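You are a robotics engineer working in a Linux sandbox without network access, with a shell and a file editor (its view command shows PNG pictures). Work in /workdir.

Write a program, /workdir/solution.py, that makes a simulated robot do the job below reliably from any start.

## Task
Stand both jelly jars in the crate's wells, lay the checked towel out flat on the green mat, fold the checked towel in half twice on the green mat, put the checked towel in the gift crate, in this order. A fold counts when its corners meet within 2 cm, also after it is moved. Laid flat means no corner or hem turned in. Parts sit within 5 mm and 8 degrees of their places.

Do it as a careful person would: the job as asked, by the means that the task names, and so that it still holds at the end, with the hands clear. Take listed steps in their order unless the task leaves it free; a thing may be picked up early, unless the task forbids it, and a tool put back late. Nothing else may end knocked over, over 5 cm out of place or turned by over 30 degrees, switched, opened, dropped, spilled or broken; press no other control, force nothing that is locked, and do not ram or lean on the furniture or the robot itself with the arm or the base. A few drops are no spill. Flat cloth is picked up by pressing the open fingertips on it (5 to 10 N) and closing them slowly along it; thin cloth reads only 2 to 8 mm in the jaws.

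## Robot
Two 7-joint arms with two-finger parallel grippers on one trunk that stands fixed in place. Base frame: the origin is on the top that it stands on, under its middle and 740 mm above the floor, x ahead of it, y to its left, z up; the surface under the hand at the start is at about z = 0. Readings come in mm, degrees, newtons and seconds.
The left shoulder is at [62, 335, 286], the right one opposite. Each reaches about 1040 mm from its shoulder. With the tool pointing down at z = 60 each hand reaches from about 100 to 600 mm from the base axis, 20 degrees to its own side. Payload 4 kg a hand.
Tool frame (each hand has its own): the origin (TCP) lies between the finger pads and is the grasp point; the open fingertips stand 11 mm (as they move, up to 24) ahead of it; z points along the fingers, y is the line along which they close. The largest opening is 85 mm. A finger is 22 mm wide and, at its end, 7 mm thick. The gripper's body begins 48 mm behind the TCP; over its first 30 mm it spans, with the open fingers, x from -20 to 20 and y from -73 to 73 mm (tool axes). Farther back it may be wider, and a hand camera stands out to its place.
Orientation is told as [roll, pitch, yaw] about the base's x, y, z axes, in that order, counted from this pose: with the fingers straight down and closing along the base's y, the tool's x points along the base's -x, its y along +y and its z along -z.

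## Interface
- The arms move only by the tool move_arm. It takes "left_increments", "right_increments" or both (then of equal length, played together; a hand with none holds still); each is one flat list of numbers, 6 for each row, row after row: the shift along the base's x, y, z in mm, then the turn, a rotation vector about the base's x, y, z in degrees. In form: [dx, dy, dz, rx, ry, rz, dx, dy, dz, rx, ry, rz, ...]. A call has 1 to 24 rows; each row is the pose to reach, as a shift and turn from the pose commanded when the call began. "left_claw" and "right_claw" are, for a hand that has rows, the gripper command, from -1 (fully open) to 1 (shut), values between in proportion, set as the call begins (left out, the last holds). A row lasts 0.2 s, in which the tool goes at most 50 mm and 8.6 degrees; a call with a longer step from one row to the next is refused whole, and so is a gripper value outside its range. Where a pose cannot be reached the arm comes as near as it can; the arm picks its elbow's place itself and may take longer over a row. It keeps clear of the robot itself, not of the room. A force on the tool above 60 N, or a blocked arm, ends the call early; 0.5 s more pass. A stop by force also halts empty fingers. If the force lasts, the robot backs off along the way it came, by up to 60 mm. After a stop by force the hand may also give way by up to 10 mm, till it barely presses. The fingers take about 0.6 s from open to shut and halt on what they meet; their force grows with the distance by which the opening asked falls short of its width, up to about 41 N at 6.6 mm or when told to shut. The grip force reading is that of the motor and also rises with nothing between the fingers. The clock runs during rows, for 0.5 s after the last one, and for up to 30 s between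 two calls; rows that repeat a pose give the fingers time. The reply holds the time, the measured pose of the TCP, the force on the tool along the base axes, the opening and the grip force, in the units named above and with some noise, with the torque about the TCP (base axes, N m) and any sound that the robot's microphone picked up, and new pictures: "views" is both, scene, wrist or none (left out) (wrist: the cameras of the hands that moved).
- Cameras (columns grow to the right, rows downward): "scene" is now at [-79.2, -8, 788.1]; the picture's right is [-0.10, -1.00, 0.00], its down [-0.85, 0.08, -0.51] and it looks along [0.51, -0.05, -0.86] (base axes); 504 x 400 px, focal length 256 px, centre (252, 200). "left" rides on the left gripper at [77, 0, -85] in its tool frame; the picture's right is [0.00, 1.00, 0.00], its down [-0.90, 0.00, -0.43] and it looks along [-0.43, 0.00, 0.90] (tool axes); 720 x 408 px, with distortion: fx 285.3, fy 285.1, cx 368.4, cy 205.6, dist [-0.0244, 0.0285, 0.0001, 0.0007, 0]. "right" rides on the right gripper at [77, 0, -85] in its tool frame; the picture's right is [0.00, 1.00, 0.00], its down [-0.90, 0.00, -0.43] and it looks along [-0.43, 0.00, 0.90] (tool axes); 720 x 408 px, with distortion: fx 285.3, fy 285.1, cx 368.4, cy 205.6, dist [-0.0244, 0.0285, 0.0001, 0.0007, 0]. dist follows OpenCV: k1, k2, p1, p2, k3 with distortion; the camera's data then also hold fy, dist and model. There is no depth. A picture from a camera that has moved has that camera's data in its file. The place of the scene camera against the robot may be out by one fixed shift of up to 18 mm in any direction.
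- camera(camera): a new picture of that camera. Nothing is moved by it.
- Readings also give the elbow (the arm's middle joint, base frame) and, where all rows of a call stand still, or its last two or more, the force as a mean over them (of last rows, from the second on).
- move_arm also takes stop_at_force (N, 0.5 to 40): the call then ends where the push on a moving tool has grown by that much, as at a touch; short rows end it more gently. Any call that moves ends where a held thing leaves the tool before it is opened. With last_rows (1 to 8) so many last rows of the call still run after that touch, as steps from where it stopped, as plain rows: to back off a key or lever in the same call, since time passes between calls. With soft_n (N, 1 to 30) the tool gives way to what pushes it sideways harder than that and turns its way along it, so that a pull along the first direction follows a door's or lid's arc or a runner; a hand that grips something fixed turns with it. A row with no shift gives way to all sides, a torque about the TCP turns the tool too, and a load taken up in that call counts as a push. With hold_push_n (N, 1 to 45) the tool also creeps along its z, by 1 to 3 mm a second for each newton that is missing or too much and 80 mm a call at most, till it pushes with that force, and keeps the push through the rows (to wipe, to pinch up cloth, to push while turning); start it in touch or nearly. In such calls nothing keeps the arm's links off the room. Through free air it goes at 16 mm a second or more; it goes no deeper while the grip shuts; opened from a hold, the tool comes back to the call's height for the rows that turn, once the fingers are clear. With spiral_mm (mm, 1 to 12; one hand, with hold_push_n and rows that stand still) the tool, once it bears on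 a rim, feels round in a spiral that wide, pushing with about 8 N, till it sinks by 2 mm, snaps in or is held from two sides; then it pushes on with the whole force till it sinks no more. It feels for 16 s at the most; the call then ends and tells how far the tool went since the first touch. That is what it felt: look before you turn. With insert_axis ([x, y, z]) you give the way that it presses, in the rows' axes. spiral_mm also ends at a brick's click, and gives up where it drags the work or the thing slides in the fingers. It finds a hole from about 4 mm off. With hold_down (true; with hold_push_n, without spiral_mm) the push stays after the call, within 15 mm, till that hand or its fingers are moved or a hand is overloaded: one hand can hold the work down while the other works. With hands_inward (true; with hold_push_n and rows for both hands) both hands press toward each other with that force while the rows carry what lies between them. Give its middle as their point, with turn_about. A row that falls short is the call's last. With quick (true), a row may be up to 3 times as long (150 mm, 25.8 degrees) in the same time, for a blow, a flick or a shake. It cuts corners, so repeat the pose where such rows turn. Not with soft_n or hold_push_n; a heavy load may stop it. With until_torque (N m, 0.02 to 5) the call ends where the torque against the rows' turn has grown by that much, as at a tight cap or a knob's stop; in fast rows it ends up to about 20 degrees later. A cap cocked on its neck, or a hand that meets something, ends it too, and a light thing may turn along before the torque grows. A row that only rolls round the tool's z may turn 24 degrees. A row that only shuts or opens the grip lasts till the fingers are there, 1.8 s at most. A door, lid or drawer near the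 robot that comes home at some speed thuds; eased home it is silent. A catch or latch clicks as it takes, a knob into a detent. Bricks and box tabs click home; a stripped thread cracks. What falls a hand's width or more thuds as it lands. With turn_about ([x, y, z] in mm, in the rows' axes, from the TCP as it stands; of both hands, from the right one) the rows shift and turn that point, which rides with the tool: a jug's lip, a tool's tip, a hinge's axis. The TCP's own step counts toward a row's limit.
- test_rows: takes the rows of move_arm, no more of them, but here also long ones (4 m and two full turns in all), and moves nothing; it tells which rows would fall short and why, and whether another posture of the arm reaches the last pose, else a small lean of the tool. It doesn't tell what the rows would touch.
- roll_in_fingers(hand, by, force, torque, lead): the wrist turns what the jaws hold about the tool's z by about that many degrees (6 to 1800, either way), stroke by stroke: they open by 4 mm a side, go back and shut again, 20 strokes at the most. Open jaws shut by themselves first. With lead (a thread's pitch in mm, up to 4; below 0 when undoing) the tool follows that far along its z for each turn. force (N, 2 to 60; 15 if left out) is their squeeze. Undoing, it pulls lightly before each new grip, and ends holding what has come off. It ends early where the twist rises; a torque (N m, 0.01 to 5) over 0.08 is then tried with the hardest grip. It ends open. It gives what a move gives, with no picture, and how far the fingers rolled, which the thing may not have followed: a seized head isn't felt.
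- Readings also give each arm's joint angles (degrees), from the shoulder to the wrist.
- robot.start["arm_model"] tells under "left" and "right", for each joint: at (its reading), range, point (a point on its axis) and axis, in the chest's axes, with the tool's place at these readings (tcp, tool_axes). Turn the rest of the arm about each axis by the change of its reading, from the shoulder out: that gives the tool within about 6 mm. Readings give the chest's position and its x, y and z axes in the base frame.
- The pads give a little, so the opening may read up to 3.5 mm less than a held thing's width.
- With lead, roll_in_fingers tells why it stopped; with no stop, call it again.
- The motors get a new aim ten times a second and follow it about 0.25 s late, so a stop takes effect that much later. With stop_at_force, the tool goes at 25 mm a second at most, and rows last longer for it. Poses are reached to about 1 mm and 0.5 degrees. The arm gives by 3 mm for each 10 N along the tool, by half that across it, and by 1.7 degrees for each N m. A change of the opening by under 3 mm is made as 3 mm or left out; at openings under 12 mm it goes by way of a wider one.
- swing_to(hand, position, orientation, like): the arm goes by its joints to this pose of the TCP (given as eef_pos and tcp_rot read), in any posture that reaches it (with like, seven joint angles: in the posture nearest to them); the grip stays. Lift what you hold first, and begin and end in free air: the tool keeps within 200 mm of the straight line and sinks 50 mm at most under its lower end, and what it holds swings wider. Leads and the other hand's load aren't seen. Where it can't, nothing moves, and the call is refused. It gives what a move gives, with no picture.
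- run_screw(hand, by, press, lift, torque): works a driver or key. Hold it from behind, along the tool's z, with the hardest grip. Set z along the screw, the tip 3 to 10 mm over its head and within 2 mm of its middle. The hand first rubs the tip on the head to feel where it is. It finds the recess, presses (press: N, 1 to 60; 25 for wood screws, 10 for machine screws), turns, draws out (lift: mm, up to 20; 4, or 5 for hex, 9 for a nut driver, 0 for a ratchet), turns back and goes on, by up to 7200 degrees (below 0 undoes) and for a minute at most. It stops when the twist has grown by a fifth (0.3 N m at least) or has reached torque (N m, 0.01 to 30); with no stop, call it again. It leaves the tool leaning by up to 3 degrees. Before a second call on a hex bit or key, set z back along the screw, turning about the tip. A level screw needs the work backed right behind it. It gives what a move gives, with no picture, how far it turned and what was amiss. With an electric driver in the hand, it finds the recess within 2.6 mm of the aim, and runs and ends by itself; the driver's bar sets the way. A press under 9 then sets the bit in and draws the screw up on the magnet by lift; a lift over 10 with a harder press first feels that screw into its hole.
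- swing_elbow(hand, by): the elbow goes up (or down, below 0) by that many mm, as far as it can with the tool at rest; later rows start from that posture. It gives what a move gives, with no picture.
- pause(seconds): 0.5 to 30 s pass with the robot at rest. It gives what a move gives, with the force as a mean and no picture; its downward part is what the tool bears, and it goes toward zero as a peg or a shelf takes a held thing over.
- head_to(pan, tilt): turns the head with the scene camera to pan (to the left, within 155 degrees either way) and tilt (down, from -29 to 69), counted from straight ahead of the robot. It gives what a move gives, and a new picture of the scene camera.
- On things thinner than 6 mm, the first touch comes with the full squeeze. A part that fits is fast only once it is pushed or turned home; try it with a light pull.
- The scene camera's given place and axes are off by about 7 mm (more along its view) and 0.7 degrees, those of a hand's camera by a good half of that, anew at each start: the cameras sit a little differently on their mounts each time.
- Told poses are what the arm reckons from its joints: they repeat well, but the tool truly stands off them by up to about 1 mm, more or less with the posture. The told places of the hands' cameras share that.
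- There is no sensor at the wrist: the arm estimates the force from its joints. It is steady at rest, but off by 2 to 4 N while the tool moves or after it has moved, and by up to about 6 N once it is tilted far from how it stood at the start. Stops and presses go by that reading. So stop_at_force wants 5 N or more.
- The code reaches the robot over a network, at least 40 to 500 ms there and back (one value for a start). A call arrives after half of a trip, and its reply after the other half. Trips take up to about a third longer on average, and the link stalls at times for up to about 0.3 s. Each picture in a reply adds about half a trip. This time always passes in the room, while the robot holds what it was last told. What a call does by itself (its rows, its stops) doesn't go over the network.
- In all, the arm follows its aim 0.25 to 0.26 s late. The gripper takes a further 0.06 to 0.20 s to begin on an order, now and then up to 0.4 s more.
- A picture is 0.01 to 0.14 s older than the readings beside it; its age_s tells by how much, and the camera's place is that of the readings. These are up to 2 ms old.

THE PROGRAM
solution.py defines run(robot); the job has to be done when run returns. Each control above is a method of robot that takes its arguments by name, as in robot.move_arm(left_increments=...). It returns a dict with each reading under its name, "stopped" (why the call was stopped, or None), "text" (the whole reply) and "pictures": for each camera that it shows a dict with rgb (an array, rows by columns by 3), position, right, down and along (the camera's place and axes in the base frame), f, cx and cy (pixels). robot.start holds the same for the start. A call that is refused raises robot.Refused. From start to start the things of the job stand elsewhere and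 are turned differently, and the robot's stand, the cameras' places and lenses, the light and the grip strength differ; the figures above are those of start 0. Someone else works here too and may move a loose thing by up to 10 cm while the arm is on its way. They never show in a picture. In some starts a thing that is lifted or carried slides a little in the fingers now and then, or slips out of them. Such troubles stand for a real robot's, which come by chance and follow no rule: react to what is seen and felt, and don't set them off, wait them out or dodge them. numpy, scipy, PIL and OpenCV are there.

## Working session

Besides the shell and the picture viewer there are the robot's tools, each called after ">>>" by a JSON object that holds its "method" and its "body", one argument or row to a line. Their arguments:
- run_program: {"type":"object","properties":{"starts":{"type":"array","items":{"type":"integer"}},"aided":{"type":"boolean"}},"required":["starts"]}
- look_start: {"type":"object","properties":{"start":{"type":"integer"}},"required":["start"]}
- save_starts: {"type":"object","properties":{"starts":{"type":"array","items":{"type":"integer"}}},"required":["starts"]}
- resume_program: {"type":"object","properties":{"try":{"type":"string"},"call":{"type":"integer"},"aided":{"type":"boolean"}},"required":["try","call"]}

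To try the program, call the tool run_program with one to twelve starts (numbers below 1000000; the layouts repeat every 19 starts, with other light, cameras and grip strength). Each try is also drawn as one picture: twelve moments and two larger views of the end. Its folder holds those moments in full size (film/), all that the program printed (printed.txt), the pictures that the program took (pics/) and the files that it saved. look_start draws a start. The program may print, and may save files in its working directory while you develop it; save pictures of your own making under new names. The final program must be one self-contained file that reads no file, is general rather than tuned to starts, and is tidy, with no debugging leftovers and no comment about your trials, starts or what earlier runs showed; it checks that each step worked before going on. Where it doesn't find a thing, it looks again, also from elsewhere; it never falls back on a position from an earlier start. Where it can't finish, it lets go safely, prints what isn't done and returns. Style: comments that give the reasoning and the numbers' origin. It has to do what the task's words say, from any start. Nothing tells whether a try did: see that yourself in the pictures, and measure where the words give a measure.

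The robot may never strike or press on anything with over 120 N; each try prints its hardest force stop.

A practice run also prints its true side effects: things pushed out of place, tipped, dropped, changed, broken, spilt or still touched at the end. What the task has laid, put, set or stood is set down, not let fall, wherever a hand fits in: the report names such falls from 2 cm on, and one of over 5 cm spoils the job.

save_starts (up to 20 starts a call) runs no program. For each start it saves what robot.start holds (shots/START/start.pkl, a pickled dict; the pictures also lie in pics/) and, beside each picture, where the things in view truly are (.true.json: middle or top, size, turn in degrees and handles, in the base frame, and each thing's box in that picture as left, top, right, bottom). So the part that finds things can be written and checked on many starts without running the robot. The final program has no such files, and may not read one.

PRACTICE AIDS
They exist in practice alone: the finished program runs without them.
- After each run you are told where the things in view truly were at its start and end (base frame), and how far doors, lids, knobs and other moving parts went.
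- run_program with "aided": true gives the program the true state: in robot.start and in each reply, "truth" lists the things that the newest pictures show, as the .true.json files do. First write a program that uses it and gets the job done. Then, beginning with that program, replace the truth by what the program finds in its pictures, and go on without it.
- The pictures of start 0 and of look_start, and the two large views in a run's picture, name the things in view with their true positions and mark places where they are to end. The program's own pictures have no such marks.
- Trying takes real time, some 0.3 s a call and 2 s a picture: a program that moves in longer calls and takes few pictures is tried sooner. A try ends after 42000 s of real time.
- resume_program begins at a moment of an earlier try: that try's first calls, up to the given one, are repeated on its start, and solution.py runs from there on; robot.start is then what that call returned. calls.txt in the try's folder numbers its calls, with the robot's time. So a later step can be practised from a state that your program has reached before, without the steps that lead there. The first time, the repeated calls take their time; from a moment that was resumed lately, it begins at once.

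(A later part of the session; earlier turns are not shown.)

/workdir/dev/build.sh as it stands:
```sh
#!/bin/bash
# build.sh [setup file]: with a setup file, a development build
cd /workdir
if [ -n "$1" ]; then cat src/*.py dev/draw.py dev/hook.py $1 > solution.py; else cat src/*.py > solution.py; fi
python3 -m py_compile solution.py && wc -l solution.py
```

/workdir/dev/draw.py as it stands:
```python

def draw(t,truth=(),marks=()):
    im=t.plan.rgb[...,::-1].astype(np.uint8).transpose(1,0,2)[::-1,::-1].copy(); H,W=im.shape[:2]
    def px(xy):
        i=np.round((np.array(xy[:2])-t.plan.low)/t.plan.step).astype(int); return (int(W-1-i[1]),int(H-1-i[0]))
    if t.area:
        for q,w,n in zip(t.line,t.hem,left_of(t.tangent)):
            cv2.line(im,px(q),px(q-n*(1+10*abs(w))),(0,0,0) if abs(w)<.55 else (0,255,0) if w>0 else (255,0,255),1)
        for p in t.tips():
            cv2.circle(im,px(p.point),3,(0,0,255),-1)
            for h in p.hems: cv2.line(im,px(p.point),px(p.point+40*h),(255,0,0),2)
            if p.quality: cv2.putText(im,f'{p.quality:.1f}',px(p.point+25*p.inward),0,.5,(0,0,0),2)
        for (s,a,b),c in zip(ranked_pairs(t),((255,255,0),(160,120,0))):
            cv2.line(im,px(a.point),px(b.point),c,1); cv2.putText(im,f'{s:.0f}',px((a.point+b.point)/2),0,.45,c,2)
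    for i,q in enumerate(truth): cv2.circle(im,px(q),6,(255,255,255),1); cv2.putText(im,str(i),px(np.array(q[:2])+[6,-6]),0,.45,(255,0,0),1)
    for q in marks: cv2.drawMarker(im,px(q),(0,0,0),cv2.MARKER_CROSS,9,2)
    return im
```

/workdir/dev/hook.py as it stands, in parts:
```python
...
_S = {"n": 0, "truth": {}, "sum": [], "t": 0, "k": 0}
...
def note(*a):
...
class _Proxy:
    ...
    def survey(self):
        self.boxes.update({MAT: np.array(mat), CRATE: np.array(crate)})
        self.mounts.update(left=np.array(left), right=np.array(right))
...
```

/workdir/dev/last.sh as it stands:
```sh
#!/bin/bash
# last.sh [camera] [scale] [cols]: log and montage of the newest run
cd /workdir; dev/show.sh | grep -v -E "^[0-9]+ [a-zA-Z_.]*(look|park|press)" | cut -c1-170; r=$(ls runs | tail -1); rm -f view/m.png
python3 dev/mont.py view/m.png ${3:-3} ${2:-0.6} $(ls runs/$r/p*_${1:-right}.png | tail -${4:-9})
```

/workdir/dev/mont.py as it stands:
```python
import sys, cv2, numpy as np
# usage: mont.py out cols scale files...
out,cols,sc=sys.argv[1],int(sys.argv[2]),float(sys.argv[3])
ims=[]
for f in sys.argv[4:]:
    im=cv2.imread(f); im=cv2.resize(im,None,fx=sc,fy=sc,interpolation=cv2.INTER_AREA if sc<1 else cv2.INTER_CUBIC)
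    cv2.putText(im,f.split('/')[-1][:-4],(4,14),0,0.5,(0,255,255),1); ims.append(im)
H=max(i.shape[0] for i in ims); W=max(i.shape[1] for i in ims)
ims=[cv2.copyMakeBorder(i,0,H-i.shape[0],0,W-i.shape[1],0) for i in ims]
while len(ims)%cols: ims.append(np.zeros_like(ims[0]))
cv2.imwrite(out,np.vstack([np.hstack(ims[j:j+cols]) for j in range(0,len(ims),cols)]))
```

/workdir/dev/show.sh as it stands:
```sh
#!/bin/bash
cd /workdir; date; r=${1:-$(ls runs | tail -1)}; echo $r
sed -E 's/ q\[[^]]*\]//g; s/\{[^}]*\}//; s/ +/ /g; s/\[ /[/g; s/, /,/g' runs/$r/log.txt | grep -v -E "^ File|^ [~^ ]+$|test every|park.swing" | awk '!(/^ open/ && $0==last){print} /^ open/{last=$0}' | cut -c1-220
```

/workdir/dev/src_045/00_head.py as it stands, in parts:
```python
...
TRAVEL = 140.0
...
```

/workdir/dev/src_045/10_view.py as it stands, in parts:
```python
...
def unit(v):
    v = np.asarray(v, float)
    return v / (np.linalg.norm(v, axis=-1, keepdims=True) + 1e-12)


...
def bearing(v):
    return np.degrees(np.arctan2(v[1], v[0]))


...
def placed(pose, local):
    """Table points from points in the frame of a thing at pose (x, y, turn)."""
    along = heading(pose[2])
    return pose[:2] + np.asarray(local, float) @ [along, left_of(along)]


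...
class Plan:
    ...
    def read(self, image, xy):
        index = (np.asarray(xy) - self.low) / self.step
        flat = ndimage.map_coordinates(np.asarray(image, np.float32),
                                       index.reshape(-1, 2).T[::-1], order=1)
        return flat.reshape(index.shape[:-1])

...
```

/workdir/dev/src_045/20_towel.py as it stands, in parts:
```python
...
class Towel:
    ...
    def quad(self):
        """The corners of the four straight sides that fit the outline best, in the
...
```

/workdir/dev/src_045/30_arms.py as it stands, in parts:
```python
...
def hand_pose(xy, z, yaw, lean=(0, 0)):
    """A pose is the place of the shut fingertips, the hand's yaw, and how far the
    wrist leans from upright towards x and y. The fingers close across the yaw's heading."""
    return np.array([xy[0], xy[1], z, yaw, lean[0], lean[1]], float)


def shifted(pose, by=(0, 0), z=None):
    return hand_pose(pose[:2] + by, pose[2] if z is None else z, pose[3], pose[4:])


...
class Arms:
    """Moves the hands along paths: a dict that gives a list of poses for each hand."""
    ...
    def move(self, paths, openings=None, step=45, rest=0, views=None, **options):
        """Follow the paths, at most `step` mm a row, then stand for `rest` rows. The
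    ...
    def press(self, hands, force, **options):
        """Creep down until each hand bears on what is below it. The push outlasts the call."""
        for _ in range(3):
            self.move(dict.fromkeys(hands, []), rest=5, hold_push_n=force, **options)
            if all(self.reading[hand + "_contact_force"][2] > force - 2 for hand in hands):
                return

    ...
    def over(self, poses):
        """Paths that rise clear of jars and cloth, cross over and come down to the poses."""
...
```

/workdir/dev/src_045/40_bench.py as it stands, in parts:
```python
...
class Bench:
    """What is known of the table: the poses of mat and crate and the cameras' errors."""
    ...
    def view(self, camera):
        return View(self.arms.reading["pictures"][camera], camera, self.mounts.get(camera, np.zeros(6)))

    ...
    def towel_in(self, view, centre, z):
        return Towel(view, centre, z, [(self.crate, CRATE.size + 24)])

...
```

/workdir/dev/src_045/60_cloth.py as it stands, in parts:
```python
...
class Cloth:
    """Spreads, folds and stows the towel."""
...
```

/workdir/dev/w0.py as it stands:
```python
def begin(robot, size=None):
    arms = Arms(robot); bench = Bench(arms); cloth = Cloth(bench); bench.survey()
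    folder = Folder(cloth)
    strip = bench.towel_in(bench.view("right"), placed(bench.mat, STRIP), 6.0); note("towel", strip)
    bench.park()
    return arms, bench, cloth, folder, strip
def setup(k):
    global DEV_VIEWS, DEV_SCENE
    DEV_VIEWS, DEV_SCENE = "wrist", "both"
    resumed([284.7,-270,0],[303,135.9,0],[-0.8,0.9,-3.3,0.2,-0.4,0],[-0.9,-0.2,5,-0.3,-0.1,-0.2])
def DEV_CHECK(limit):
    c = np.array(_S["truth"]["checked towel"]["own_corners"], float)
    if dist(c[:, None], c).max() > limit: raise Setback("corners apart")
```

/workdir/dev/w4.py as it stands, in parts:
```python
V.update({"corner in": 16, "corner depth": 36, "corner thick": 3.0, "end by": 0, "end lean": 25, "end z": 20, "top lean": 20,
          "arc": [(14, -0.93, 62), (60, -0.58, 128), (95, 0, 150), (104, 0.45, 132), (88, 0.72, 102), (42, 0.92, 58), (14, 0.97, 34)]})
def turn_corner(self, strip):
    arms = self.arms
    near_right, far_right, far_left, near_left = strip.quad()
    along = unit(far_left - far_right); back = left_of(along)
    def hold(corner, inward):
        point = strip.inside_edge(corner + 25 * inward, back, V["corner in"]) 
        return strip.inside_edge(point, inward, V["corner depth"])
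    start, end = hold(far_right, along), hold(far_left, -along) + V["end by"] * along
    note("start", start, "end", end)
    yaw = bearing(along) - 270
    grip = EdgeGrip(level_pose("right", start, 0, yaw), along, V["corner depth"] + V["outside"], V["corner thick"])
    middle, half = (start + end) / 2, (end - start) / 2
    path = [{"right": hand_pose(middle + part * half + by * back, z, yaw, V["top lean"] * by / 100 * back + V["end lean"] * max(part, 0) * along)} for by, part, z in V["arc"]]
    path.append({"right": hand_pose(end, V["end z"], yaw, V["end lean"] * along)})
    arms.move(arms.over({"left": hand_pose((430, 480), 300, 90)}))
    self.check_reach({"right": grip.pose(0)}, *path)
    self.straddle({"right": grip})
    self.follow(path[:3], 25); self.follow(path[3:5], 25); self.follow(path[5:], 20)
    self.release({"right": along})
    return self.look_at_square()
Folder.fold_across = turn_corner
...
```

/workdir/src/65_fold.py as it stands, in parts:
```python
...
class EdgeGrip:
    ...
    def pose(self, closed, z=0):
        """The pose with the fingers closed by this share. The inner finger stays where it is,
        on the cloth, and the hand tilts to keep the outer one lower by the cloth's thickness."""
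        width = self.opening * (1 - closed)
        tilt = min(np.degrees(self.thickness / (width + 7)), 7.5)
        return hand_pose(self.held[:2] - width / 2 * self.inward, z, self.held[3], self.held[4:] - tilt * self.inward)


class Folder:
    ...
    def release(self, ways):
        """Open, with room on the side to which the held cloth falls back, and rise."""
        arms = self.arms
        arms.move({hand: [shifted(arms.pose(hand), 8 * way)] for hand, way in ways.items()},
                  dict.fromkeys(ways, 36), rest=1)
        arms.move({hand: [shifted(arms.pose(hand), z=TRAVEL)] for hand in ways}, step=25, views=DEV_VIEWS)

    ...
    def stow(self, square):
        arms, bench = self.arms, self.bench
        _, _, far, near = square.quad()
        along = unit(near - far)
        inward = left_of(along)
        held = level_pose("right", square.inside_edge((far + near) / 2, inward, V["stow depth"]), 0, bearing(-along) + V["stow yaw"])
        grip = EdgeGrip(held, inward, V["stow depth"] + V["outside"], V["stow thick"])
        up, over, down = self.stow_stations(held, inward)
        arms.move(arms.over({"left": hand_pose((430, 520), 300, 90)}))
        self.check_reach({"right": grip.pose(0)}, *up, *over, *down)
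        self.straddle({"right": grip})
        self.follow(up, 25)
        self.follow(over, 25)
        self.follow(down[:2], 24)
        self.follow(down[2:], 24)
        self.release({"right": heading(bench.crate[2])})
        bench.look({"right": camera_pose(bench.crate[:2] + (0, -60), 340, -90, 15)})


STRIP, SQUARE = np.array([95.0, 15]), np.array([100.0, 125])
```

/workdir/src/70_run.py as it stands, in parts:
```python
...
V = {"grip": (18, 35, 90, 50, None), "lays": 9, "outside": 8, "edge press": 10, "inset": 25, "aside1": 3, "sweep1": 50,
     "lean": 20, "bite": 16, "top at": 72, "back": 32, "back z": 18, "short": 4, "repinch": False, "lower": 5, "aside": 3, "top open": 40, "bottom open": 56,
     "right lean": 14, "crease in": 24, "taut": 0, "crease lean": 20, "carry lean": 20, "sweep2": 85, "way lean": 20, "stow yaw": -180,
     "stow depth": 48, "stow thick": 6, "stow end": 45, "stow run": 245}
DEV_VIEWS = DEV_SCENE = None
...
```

View /workdir/view/m.png

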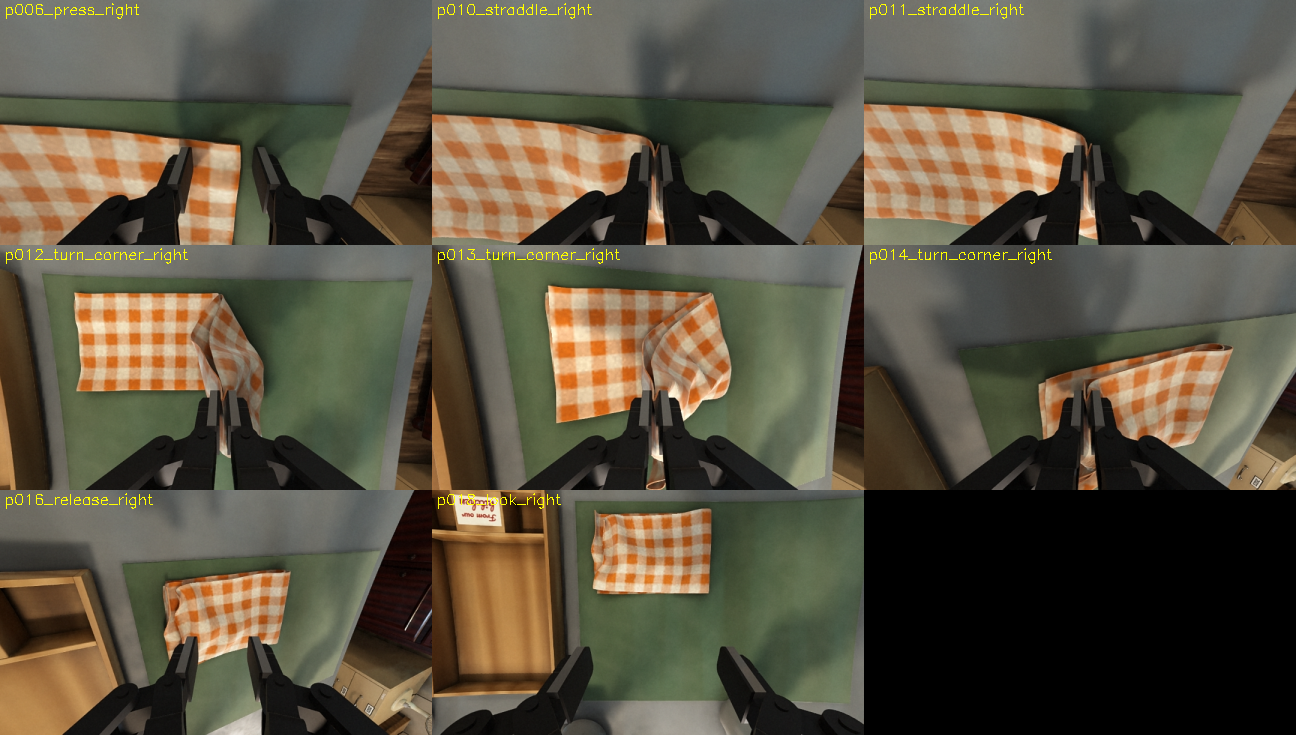

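```bash
cd /workdir; cat dev/zoom.py | head -20; python3 - <<'EOF'
import cv2,numpy as np
r='/workdir/runs/052_start7/'
a=cv2.imread(r+'p016_release_right.png')[110:300,240:500]; b=cv2.imread(r+'p018_look_right.png')[0:190,240:500]; c=cv2.imread(r+'p014_turn_corner_right.png')[150:340,260:520]
cv2.imwrite('/workdir/view/m.png',np.hstack([cv2.resize(x,None,fx=2.2,fy=2.2,interpolation=cv2.INTER_CUBIC) for x in (c,a,b)]))
EOF
```

```text
import sys,glob,json,cv2,numpy as np,importlib.util,types
# zoom.py out cols run:call ...   raw right/left look pictures cropped to the towel
src=''.join(open(f).read() for f in sorted(glob.glob('/workdir/src/[012]*.py'))); M=types.ModuleType('m'); exec(src,M.__dict__)
ims=[]
for a in sys.argv[3:]:
    run,call=a.split(':'); f=glob.glob(f'/workdir/runs/{run}/p{int(call):03d}_*_right.png')[0]
    J=json.load(open(f[:-4]+'.json')); p=J['cam']; p['rgb']=cv2.imread(f)[...,::-1]; v=M.View(p,'right')
    t=[t for t in J['truth'] if 'towel' in t['name']][0]; c=np.array(t['own_corners'],float); m=np.array(t["centre"][:2],float)
    P=M.Plan(v,m-(105,135),m+(105,135),8,.5); im=np.ascontiguousarray(P.rgb[...,::-1].astype(np.uint8).transpose(1,0,2)[::-1,::-1])
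    for q in c:
        i=((q[:2]-P.low)/P.step).astype(int); cv2.circle(im,(int(im.shape[1]-1-i[1]),int(im.shape[0]-1-i[0])),3,(255,0,0),1); cv2.putText(im,str(int(q[2])),(int(im.shape[1]+5-i[1]),int(im.shape[0]-1-i[0])),0,.4,(255,0,0),1)
    cv2.putText(im,a,(4,14),0,.5,(0,255,255),1); ims.append(im[:410,:530])
n=int(sys.argv[2])
while len(ims)%n: ims.append(ims[0]*0)
cv2.imwrite(sys.argv[1],np.vstack([np.hstack(ims[i:i+n]) for i in range(0,len(ims),n)]))
```

View /workdir/view/m.png

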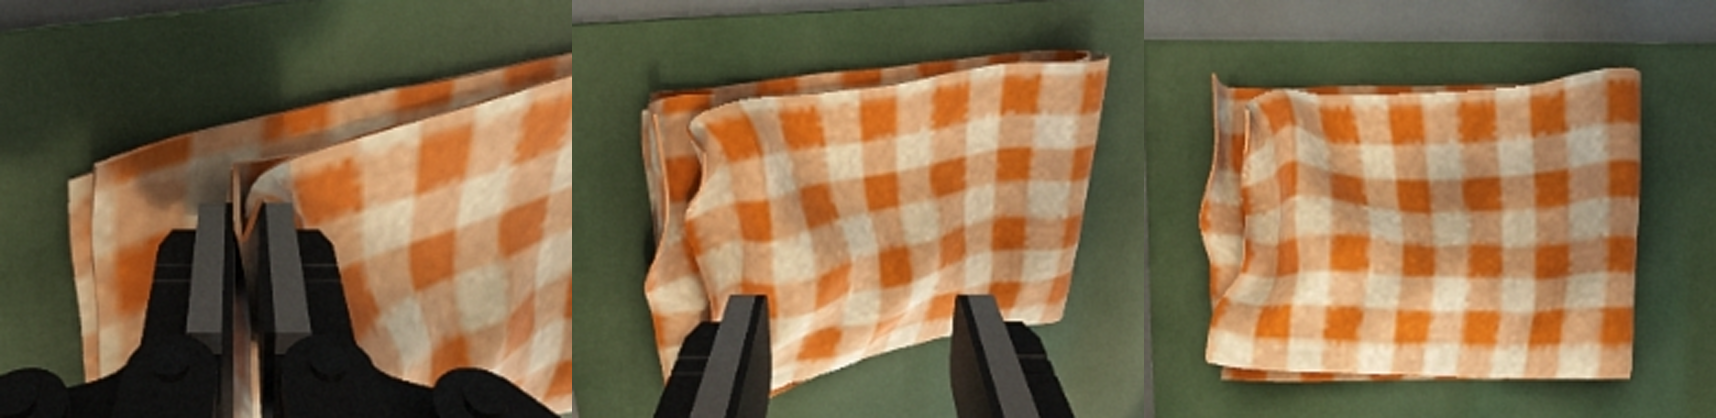

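```bash
cd /workdir; python3 - <<'EOF'
s=open('dev/w4.py').read()
s=s.replace('''    self.release({"right": along})
''','''    flat = hand_pose(end, V["stroke z"], yaw)
    arms.move({"right": [shifted(arms.pose("right"), 4 * along)]}, {"right": V["stroke open"]}, rest=1, views=DEV_VIEWS)
    arms.move({"right": [shifted(flat, 6 * along), shifted(flat, V["stroke"] * along)]}, step=10, views=DEV_VIEWS)
    arms.move({"right": [shifted(flat, V["stroke"] * along, TRAVEL)]}, step=25, views=DEV_VIEWS)
    DEV_CHECK(35)
''').replace('"end z": 20,','"end z": 18, "stroke z": 10, "stroke": 62, "stroke open": 30,').replace('"end lean": 25','"end lean": 10')
s+="    folder.stow(square)\n"
open('dev/w4.py','w').write(s)
EOF
dev/build.sh "dev/w0.py dev/w4.py"
```

```text
1710 solution.py
```

>>> {"method": "resume_program", "body": {
  "try": "039_start7",
  "call": 79,
  "aided": true
}}

```text
start 7: the program ran to its end; ended at 297 s after 38 calls; force stops 0; side effects: none; picture: runs/053_start7/film.png
truly, at the start (base frame, mm): cactus jelly jar middle [473.0, 343.0, 41.0], turned 130.0 degrees; cactus jelly jar middle [281.0, 343.0, 41.0], turned -121.0 degrees; checked towel middle [612.0, -312.0, 19.0], its own corners [[735.0, -411.0, 16.0], [636.0, -414.0, 5.0], [522.0, -248.0, 1.0], [665.0, -242.0, 24.0]], 22% lying open; green mat top [285.0, -270.0, 2.0], turned 90.0 degrees; gift crate top [269.0, 135.0, 5.0], turned 90.0 degrees; gift crate middle [303.0, 135.0, 20.0], turned 90.0 degrees
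truly, at the end (base frame, mm): cactus jelly jar middle [473.0, 343.0, 41.0], turned 130.0 degrees; cactus jelly jar middle [281.0, 343.0, 41.0], turned -121.0 degrees; checked towel middle [262.0, 70.0, 22.0], its own corners [[331.0, -37.0, 5.0], [334.0, -36.0, 3.0], [382.0, 69.0, 6.0], [366.0, 78.0, 22.0]], 29% lying open; green mat top [285.0, -270.0, 2.0], turned 90.0 degrees; gift crate top [269.0, 135.0, 5.0], turned 90.0 degrees; gift crate middle [303.0, 135.0, 20.0], turned 90.0 degrees; press lid middle [348.0, 515.0, 21.0], turned 90.0 degrees; press base middle [310.0, 730.0, 14.0], turned 90.0 degrees; press lever middle [190.0, 480.0, 25.0], turned 180.0 degrees
0.49 | 0.24[20,12,8,25] | sim 297s wall 496s
```

```bash
cd /workdir; dev/last.sh right 0.6 3 12 | tail -42
```

```text
8 turn_corner.straddle t 228.3 r:[438.4 -450.8 4.6 -179.4 -0. -5.8] F[0.9,-6.8,10.5] w25.2
9 turn_corner.straddle t 229.8 r:[436.8 -443.3 4.7 -179.1 0.2 -7.6] F[1.3,-5.7,9.1] w12.0
10 turn_corner.straddle t 231.7 r:[437.3 -436.7 5.1 -179.4 0.2 -7.8] F[-0.1,-3.1,9.2] w4.8
 open 0.49 top 25.0 own [[448,-41,3],[454,-45,9],[449,-438,4],[441,-437,3]] d03 396 d12 393 d01 9 d23 8 dmax 397
11 turn_corner.straddle t 232.7 r:[435.9 -434.7 23.6 -179.4 0.5 -8. ] F[-0.1,1.2,-0.7] w4.3
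 open 0.49 top 42.0 own [[448,-41,3],[454,-45,9],[448,-436,22],[440,-435,22]] d03 395 d12 391 d01 9 d23 8 dmax 395
12 turn_corner t 235.7 r:[341.9 -256.6 150.4 -179.3 -16.8 0.8] F[2.1,-0.8,1.0] w4.3
 open 0.33 top 168.0 own [[448,-41,3],[454,-45,9],[354,-258,153],[346,-257,150]] d03 280 d12 276 d01 9 d23 9 dmax 280
13 turn_corner t 238.1 r:[349.2 -125.9 101.4 -179.5 -17.9 7. ] F[-0.1,-1.7,1.2] w4.3
 open 0.29 top 119.0 own [[448,-41,3],[454,-45,9],[361,-127,104],[354,-126,101]] d03 160 d12 156 d01 9 d23 8 dmax 160
14 turn_corner t 240.4 r:[436.6 -74.5 18.5 -179.3 -0. 10. ] F[-2.0,1.2,2.7] w4.3
 open 0.25 top 37.0 own [[448,-41,3],[454,-46,11],[449,-75,18],[440,-75,17]] d03 38 d12 30 d01 11 d23 9 dmax 38
15 turn_corner t 241.5 r:[436.5 -69.8 18.8 -179.3 -0. 10. ] F[-0.4,0.2,1.0] w30.5
 open 0.25 top 33.0 own [[448,-41,3],[455,-46,10],[452,-71,27],[438,-86,20]] d03 49 d12 30 d01 11 d23 22 dmax 49
16 turn_corner t 243.7 r:[435.7 -10.8 9.5 -179.6 0.3 0. ] F[0.6,-0.9,1.0] w30.5
 open 0.26 top 23.0 own [[448,-41,3],[455,-44,4],[455,-32,3],[437,-40,14]] d03 16 d12 12 d01 8 d23 23 dmax 23
17 turn_corner t 245.5 r:[436.6 -11.6 141. -179.2 -0.4 -0. ] F[-0.3,0.3,-0.8] w30.5
 open 0.26 top 23.0 own [[448,-41,3],[455,-44,4],[455,-32,3],[440,-41,21]] d03 20 d12 12 d01 8 d23 25 dmax 25
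TOWEL 20 area 0.24 open 0.26 top 23.0 own [[448,-41,3],[455,-44,4],[455,-32,3],[440,-41,21]] d03 20 d12 12 d01 8 d23 25 dmax 25
NOTE quad [[309.0,-246.0],[456.0,-246.0],[454.0,-27.0],[308.0,-29.0]] sides [147.6 219.2 145.5 217.3] lacking [3.9 1.5 7.6 2.7] area 0.976
21 stow t 260.4 l:[430.1 520. 300.5 89.9 0.1 0.1] F[0.5,-0.4,0.1] w85.2
23 stow.straddle t 265.0 r:[381.3 -46.1 70. -179.6 0.1 5.6] F[-0.1,0.1,1.4] w55.9
24 stow.straddle t 266.1 r:[381. -47.1 9.3 -179.1 -0.2 5.3] F[0.3,1.3,1.9] w55.9
 open 0.26 top 24.0 own [[448,-41,3],[455,-44,7],[456,-32,6],[440,-42,22]] d03 21 d12 12 d01 9 d23 25 dmax 25
26 stow.straddle t 268.9 r:[381.5 -46.4 3.5 -179.1 -0.4 5.9] F[-1.3,7.8,8.3] w45.1
27 stow.straddle t 269.9 r:[382.1 -58.9 5.2 -179.1 -0.4 7.6] F[-0.5,10.2,10.4] w31.2
28 stow.straddle t 271.5 r:[381.6 -70.5 6. -179.4 0. 8.3] F[-0.9,5.2,10.8] w16.8
29 stow.straddle t 272.9 r:[381.2 -73.1 6.1 -179.2 -0. 7.5] F[-0.6,5.5,8.9] w3.1
 open 0.25 top 41.0 own [[444,-48,7],[444,-58,19],[443,-50,19],[436,-77,38]] d03 43 d12 8 d01 16 d23 34 dmax 43
30 stow.straddle t 273.9 r:[380.1 -76.9 23.9 -179.3 0.3 7.8] F[-0.6,2.2,-0.6] w3.1
 open 0.25 top 58.0 own [[446,-48,8],[445,-65,33],[446,-59,36],[437,-91,49]] d03 60 d12 7 d01 30 d23 36 dmax 60
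31 stow t 276.7 r:[383.7 -205.6 252.9 -179.2 -0.3 -0. ] F[0.1,3.3,0.0] w3.1
 open 0.2 top 287.0 own [[448,-47,7],[454,-50,7],[448,-182,265],[442,-221,273]] d03 318 d12 290 d01 7 d23 40 dmax 318
32 stow t 281.5 r:[102.5 136.1 209.8 -269.9 0.2 -0.4] F[-0.3,2.0,2.2] w3.1
 open 0.25 top 244.0 own [[331,-37,5],[334,-35,3],[127,75,229],[96,77,229]] d03 344 d12 326 d01 4 d23 31 dmax 347
33 stow t 284.9 r:[278.7 136.8 95.9 -270.2 -0.2 0.1] F[-1.5,0.5,1.1] w3.1
 open 0.28 top 130.0 own [[331,-37,6],[334,-35,3],[304,76,116],[273,77,116]] d03 169 d12 161 d01 5 d23 31 dmax 170
34 stow t 286.7 r:[347.5 135.2 20.9 -270.2 -0.1 0.2] F[-2.0,1.4,1.9] w3.1
 open 0.28 top 61.0 own [[331,-37,5],[334,-35,3],[373,74,37],[338,77,43]] d03 120 d12 121 d01 4 d23 36 dmax 123
35 stow.release t 287.8 r:[355.6 135.3 21.6 -270.1 0.2 -0. ] F[-2.5,0.6,1.6] w36.5
36 stow.release t 290.1 r:[354.8 135.5 139. -270.1 0.2 0.1] F[-0.6,2.0,-0.5] w36.5
 open 0.29 top 60.0 own [[331,-37,5],[334,-36,3],[382,69,6],[366,78,22]] d03 121 d12 115 d01 4 d23 24 dmax 121
```

View /workdir/view/m.png

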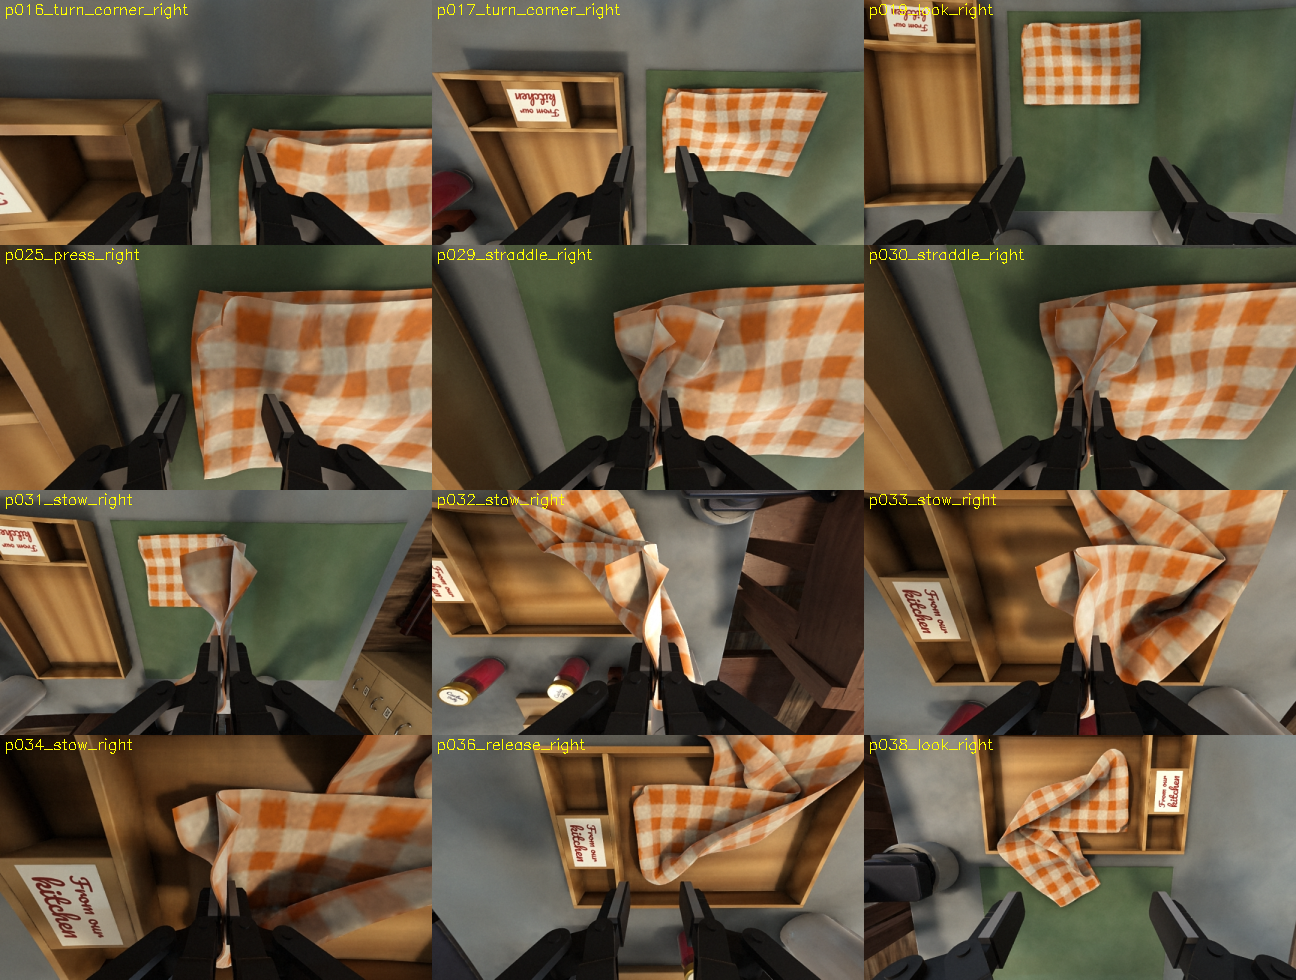

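```bash
cd /workdir; python3 - <<'EOF'
import cv2,numpy as np
r='/workdir/runs/053_start7/'
a=cv2.imread(r+'p015_turn_corner_right.png')[150:310,270:480]; b=cv2.imread(r+'p017_turn_corner_right.png')[130:290,350:560]; c=cv2.imread(r+'p025_press_right.png')[50:210,290:500]
cv2.imwrite('/workdir/view/m.png',np.hstack([cv2.resize(x,None,fx=2.4,fy=2.4,interpolation=cv2.INTER_CUBIC) for x in (a,b,c)]))
EOF
```

```text
(no output)
```

View /workdir/view/m.png

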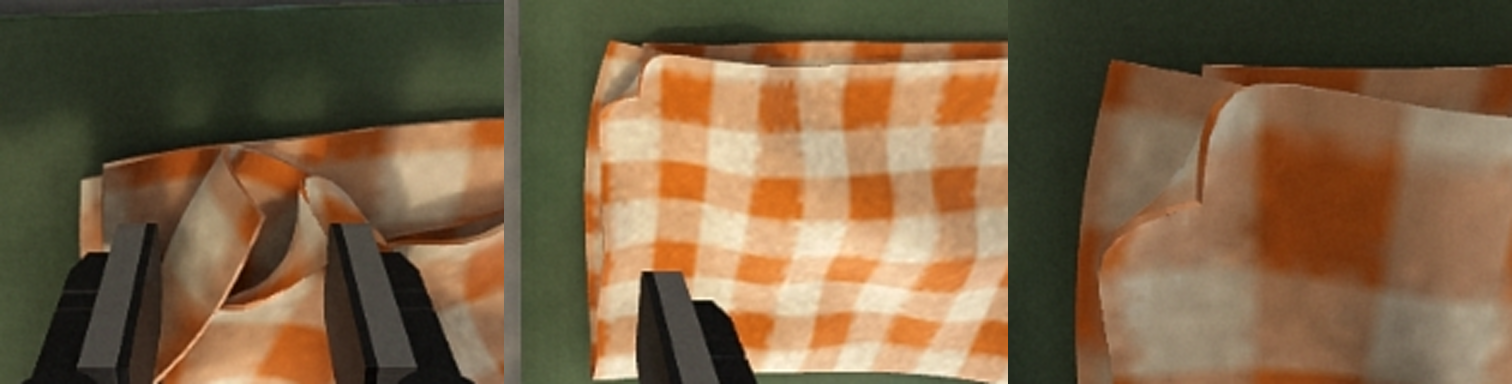

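```bash
cd /workdir; python3 - <<'EOF'
s=open('dev/w4.py').read()
s=s.replace('"corner in": 16','"corner in": 42').replace("(60, -0.58, 128), (95, 0, 150), (104, 0.45, 132), (88, 0.72, 102), (42, 0.92, 58), (14, 0.97, 34)","(45, -0.58, 132), (70, 0, 156), (76, 0.45, 138), (62, 0.72, 106), (30, 0.92, 58), (10, 0.97, 34)")
open('dev/w4.py','w').write(s)
s=open('src/65_fold.py').read()
s=s.replace('''        _, _, far, near = square.quad()
        along = unit(near - far)''','''        near, far, _, _ = square.quad()
        along = unit(far - near)''').replace('bearing(-along) + V["stow yaw"]','bearing(along) + V["stow yaw"]')
open('src/65_fold.py','w').write(s)
EOF
dev/build.sh "dev/w0.py dev/w4.py"
```

```text
1710 solution.py
```

>>> {"method": "resume_program", "body": {
  "try": "039_start7",
  "call": 79,
  "aided": true
}}

```text
start 7: the program ran to its end; ended at 245 s after 17 calls; force stops 0; side effects: none; picture: runs/054_start7/film.png
truly, at the start (base frame, mm): cactus jelly jar middle [473.0, 343.0, 41.0], turned 130.0 degrees; cactus jelly jar middle [281.0, 343.0, 41.0], turned -121.0 degrees; checked towel middle [612.0, -312.0, 19.0], its own corners [[735.0, -411.0, 16.0], [636.0, -414.0, 5.0], [522.0, -248.0, 1.0], [665.0, -242.0, 24.0]], 22% lying open; green mat top [285.0, -270.0, 2.0], turned 90.0 degrees; gift crate top [269.0, 135.0, 5.0], turned 90.0 degrees; gift crate middle [303.0, 135.0, 20.0], turned 90.0 degrees
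truly, at the end (base frame, mm): cactus jelly jar middle [473.0, 343.0, 41.0], turned 130.0 degrees; cactus jelly jar middle [281.0, 343.0, 41.0], turned -121.0 degrees; checked towel middle [391.0, -168.0, 10.0], its own corners [[447.0, -39.0, 3.0], [453.0, -44.0, 10.0], [416.0, -25.0, 15.0], [428.0, -271.0, 4.0]], 30% lying open; green mat top [285.0, -270.0, 2.0], turned 90.0 degrees; gift crate top [269.0, 135.0, 5.0], turned 90.0 degrees; gift crate middle [303.0, 135.0, 20.0], turned 90.0 degrees; press lid middle [348.0, 515.0, 21.0], turned 90.0 degrees; press lever middle [190.0, 480.0, 25.0], turned 180.0 degrees; press base middle [310.0, 730.0, 14.0], turned 90.0 degrees
0.49 | ^^^^^^^^^
  File "solution.py", line 1709, in _run
    square = folder.fold_across(strip)
  File "solution.py", line 1704, in turn_corner
    DEV_CHECK(35)
    ~~~~~~~~~^^^^
  File "solution.py", line 1679, in DEV_CHECK
    if dist(c[:, None], c).max() > limit: raise Setback("corners apart")
                                          ^^^^^^^^^^^^^^^^^^^^^^^^^^^^^^
<run_path>.Setback: corners apart
 | sim 245s wall 206s
```

```bash
cd /workdir; dev/last.sh right 0.6 3 12 | tail -42 | grep -v "straddle t"
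```

```text
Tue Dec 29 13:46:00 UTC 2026
054_start7
TOWEL 0 area 0.49 open 0.5 top 19.0 own [[447,-39,3],[451,-41,9],[451,-472,5],[444,-471,3]] d03 432 d12 431 d01 7 d23 7 dmax 433
NOTE start [411.4 -440. ] end [410.8 -73.6]
2 turn_corner t 219.2 l:[430.6 480.5 299.3 89.9 0.1 0.1] F[-0.9,-0.1,-0.1] w85.2
 open 0.51 top 18.0 own [[447,-39,3],[451,-41,9],[451,-472,5],[444,-471,3]] d03 432 d12 431 d01 7 d23 7 dmax 433
 open 0.48 top 22.0 own [[447,-39,3],[452,-43,9],[441,-442,17],[438,-450,3]] d03 411 d12 399 d01 9 d23 16 dmax 411
 open 0.49 top 42.0 own [[447,-39,3],[452,-43,9],[439,-443,36],[443,-455,3]] d03 416 d12 401 d01 9 d23 35 dmax 416
12 turn_corner t 235.7 r:[340.4 -257.7 155.9 -178.9 -14.4 -0.3] F[0.6,-0.1,0.9] w2.4
 open 0.38 top 176.0 own [[447,-39,3],[452,-43,9],[366,-260,175],[452,-348,3]] d03 309 d12 286 d01 9 d23 211 dmax 309
13 turn_corner t 238.0 r:[349.7 -125.5 105.7 -179.6 -12.4 7. ] F[-0.5,-0.4,1.2] w2.4
 open 0.31 top 126.0 own [[447,-39,3],[452,-43,9],[375,-126,125],[434,-276,5]] d03 237 d12 162 d01 9 d23 201 dmax 237
14 turn_corner t 240.1 r:[410.3 -74.3 17.9 -179.4 -0. 10. ] F[-1.4,0.1,1.4] w2.4
 open 0.29 top 39.0 own [[447,-39,3],[453,-43,10],[440,-75,32],[428,-271,4]] d03 233 d12 41 d01 10 d23 198 dmax 233
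15 turn_corner t 241.3 r:[410.5 -69.9 18.5 -179.4 -0. 10. ] F[-1.6,-0.3,0.1] w30.5
 open 0.29 top 38.0 own [[447,-39,3],[453,-44,10],[433,-59,37],[429,-271,4]] d03 233 d12 37 d01 10 d23 215 dmax 233
16 turn_corner t 243.5 r:[410.7 -11.1 10.4 -179.4 -0.2 -0. ] F[-1.3,0.4,0.5] w30.5
 open 0.3 top 38.0 own [[447,-39,3],[453,-44,11],[416,-24,9],[428,-271,4]] d03 233 d12 42 d01 11 d23 247 dmax 247
17 turn_corner t 245.3 r:[410. -12.2 140. -179.3 0.2 0.2] F[-1.0,1.1,0.0] w30.5
 open 0.3 top 38.0 own [[447,-39,3],[453,-44,10],[416,-25,15],[428,-271,4]] d03 233 d12 42 d01 10 d23 247 dmax 247
Traceback (most recent call last):
<run_path>.Setback: corners apart
```

View /workdir/view/m.png

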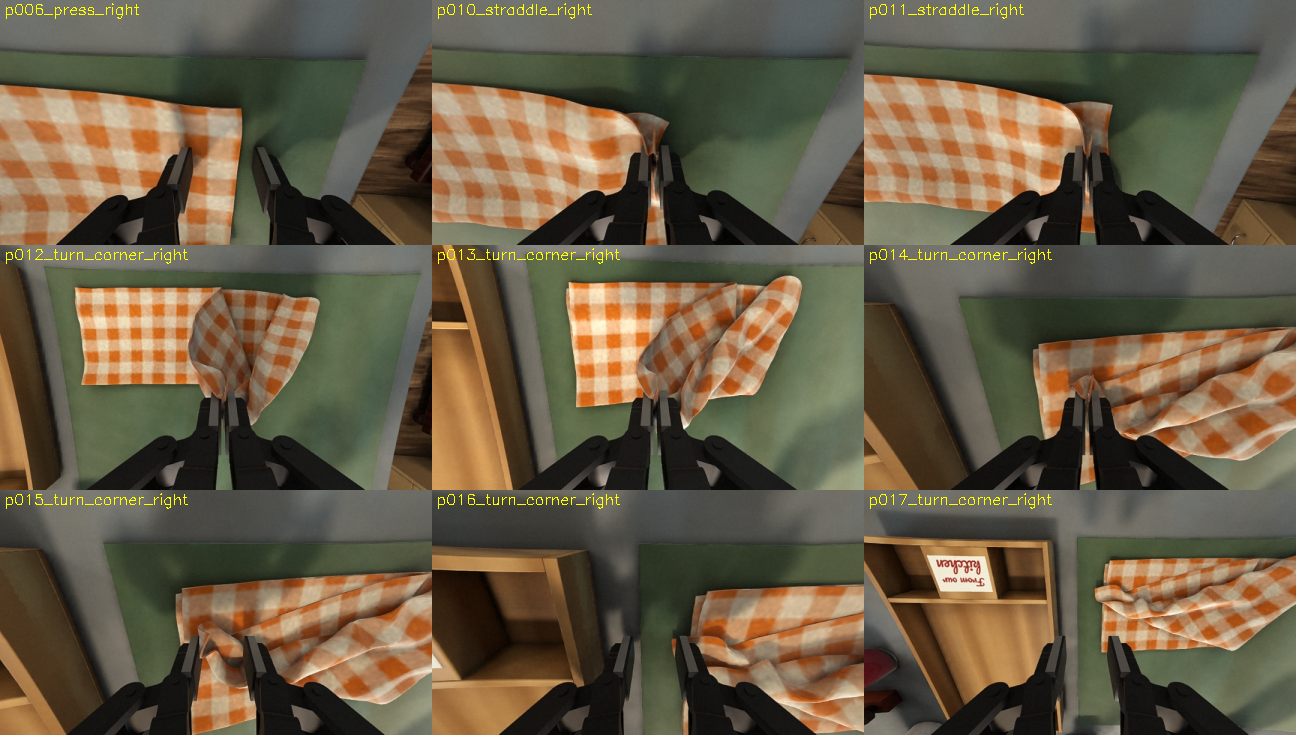

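```bash
cd /workdir; head -3 runs/053_start7/calls.txt | cut -c1-150; sed -n 17,21p runs/053_start7/calls.txt | cut -c1-150; wc -l runs/053_start7/calls.txt
cat > dev/w5.py <<'EOF'
def probe(self):
    arms = self.arms
    c = np.array(_S["truth"]["checked towel"]["own_corners"], float)[3, :2]
    pose = hand_pose(c + (3, 0), 0, -180)
    arms.move(arms.over({"right": shifted(pose, z=60)}), {"right": 0})
    arms.move({"right": [shifted(pose, z=16)]})
    arms.press(["right"], 12, views="wrist")
    arms.move({"right": [shifted(pose, (-40, 0), z=70)]}, rest=3, views="wrist")
def _run(robot):
    arms = Arms(robot); bench = Bench(arms); cloth = Cloth(bench); bench.survey()
    folder = Folder(cloth)
    square = bench.towel_in(bench.view("right"), placed(bench.mat, SQUARE), 10.0); note("towel", square)
    probe(folder)
    folder.stow(square)
EOF
dev/build.sh "dev/w0.py dev/w5.py"; tail -25 runs/053_start7/calls.txt | head -8 | cut -c1-120
```

```text
1 2.4 s move_arm
2 8.4 s move_arm
3 10.4 s move_arm
17 47.7 s move_arm
18 49.5 s move_arm
19 51.4 s move_arm
20 51.5 s test_rows
21 56.3 s move_arm
117 runs/053_start7/calls.txt
1693 solution.py
93 240.4 s move_arm
94 241.5 s move_arm
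95 243.7 s move_arm
96 245.5 s move_arm
97 245.7 s test_rows
98 249.2 s move_arm
99 257.5 s swing_to
100 260.4 s move_arm
```

>>> {"method": "resume_program", "body": {
  "try": "053_start7",
  "call": 98,
  "aided": true
}}

```text
start 7: the program ran to its end; ended at 291 s after 22 calls; force stops 0; side effects: none; picture: runs/055_start7/film.png
truly, at the start (base frame, mm): cactus jelly jar middle [473.0, 343.0, 41.0], turned 130.0 degrees; cactus jelly jar middle [281.0, 343.0, 41.0], turned -121.0 degrees; checked towel middle [612.0, -312.0, 19.0], its own corners [[735.0, -411.0, 16.0], [636.0, -414.0, 5.0], [522.0, -248.0, 1.0], [665.0, -242.0, 24.0]], 22% lying open; green mat top [285.0, -270.0, 2.0], turned 90.0 degrees; gift crate top [269.0, 135.0, 5.0], turned 90.0 degrees; gift crate middle [303.0, 135.0, 20.0], turned 90.0 degrees
truly, at the end (base frame, mm): cactus jelly jar middle [473.0, 343.0, 41.0], turned 130.0 degrees; cactus jelly jar middle [281.0, 343.0, 41.0], turned -121.0 degrees; checked towel middle [275.0, 132.0, 10.0], its own corners [[176.0, 215.0, 6.0], [168.0, 202.0, 11.0], [159.0, 172.0, 16.0], [192.0, 170.0, 24.0]], 29% lying open; green mat top [285.0, -270.0, 2.0], turned 90.0 degrees; gift crate top [269.0, 135.0, 5.0], turned 90.0 degrees; gift crate middle [303.0, 135.0, 20.0], turned 90.0 degrees; press lid middle [348.0, 515.0, 21.0], turned 90.0 degrees; press base middle [310.0, 730.0, 14.0], turned 90.0 degrees; press lever middle [190.0, 480.0, 25.0], turned 180.0 degrees
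0.24 | sim 291s wall 335s
```

```bash
cd /workdir; dev/last.sh right 0.6 3 12 | tail -42 | grep -v "straddle t"
```

```text
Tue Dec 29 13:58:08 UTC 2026
055_start7
TOWEL 0 area 0.24 open 0.26 top 23.0 own [[448,-41,3],[455,-44,4],[455,-32,3],[440,-41,21]] d03 20 d12 12 d01 8 d23 25 dmax 25
1 probe t 253.1 r:[442.5 -40.1 59.8 -180.3 -0. -0.2] F[-0.6,1.0,1.7] w0.0
2 probe t 253.8 r:[443. -41.7 15.8 -179.8 -0. 0.1] F[-0.6,1.9,1.9] w0.0
 open 0.26 top 24.0 own [[448,-41,2],[455,-44,3],[455,-32,3],[439,-42,6]] d03 10 d12 12 d01 8 d23 19 dmax 19
4 probe t 257.2 r:[402.6 -41. 65.6 -179.8 -0.1 0.1] F[1.0,0.2,-0.4] w0.0
 open 0.26 top 23.0 own [[448,-41,3],[454,-44,4],[455,-32,3],[439,-41,21]] d03 20 d12 12 d01 7 d23 26 dmax 26
5 stow t 260.2 l:[429.6 520.1 300.2 90.3 -0.2 -0.1] F[0.6,-0.6,-0.4] w85.2
 open 0.26 top 22.0 own [[448,-41,3],[454,-44,4],[455,-32,3],[439,-42,21]] d03 20 d12 12 d01 7 d23 26 dmax 26
 open 0.24 top 27.0 own [[448,-33,3],[454,-34,4],[454,-24,3],[438,-39,24]] d03 24 d12 10 d01 6 d23 30 dmax 30
 open 0.23 top 57.0 own [[448,-32,3],[454,-33,7],[450,-24,7],[436,-46,25]] d03 29 d12 10 d01 7 d23 32 dmax 32
16 stow t 276.5 r:[383. -66.6 252.8 -180. 0.2 -0.1] F[-0.4,0.7,0.1] w4.1
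 open 0.07 top 283.0 own [[450,-83,62],[441,-66,57],[416,-43,52],[412,-34,87]] d03 67 d12 34 d01 20 d23 36 dmax 67
17 stow t 280.4 r:[102.7 136.1 209.2 -90.2 -0.2 0. ] F[-0.3,1.1,1.8] w4.1
 open 0.06 top 238.0 own [[115,211,21],[97,196,14],[77,167,7],[67,160,43]] d03 73 d12 36 d01 24 d23 38 dmax 73
18 stow t 283.9 r:[277.9 135.6 95.4 -89.7 0.3 -0.1] F[-0.5,-0.1,1.6] w4.1
 open 0.19 top 124.0 own [[162,217,6],[154,204,11],[144,175,16],[176,171,24]] d03 51 d12 31 d01 16 d23 33 dmax 51
19 stow t 285.7 r:[348. 135.8 22.5 -89.8 -0.1 0.1] F[-2.4,1.3,2.1] w4.1
 open 0.25 top 54.0 own [[176,215,6],[168,202,11],[159,172,16],[192,170,24]] d03 51 d12 32 d01 16 d23 34 dmax 51
20 stow.release t 286.8 r:[356.5 135.9 22.3 -89.8 -0.1 0.1] F[-1.9,0.0,0.6] w36.0
21 stow.release t 288.3 r:[356.3 135.8 140.5 -89.8 -0.2 0.1] F[-0.3,0.6,-1.6] w36.0
 open 0.29 top 33.0 own [[176,215,6],[168,202,11],[159,172,16],[192,170,24]] d03 51 d12 32 d01 16 d23 34 dmax 51
```

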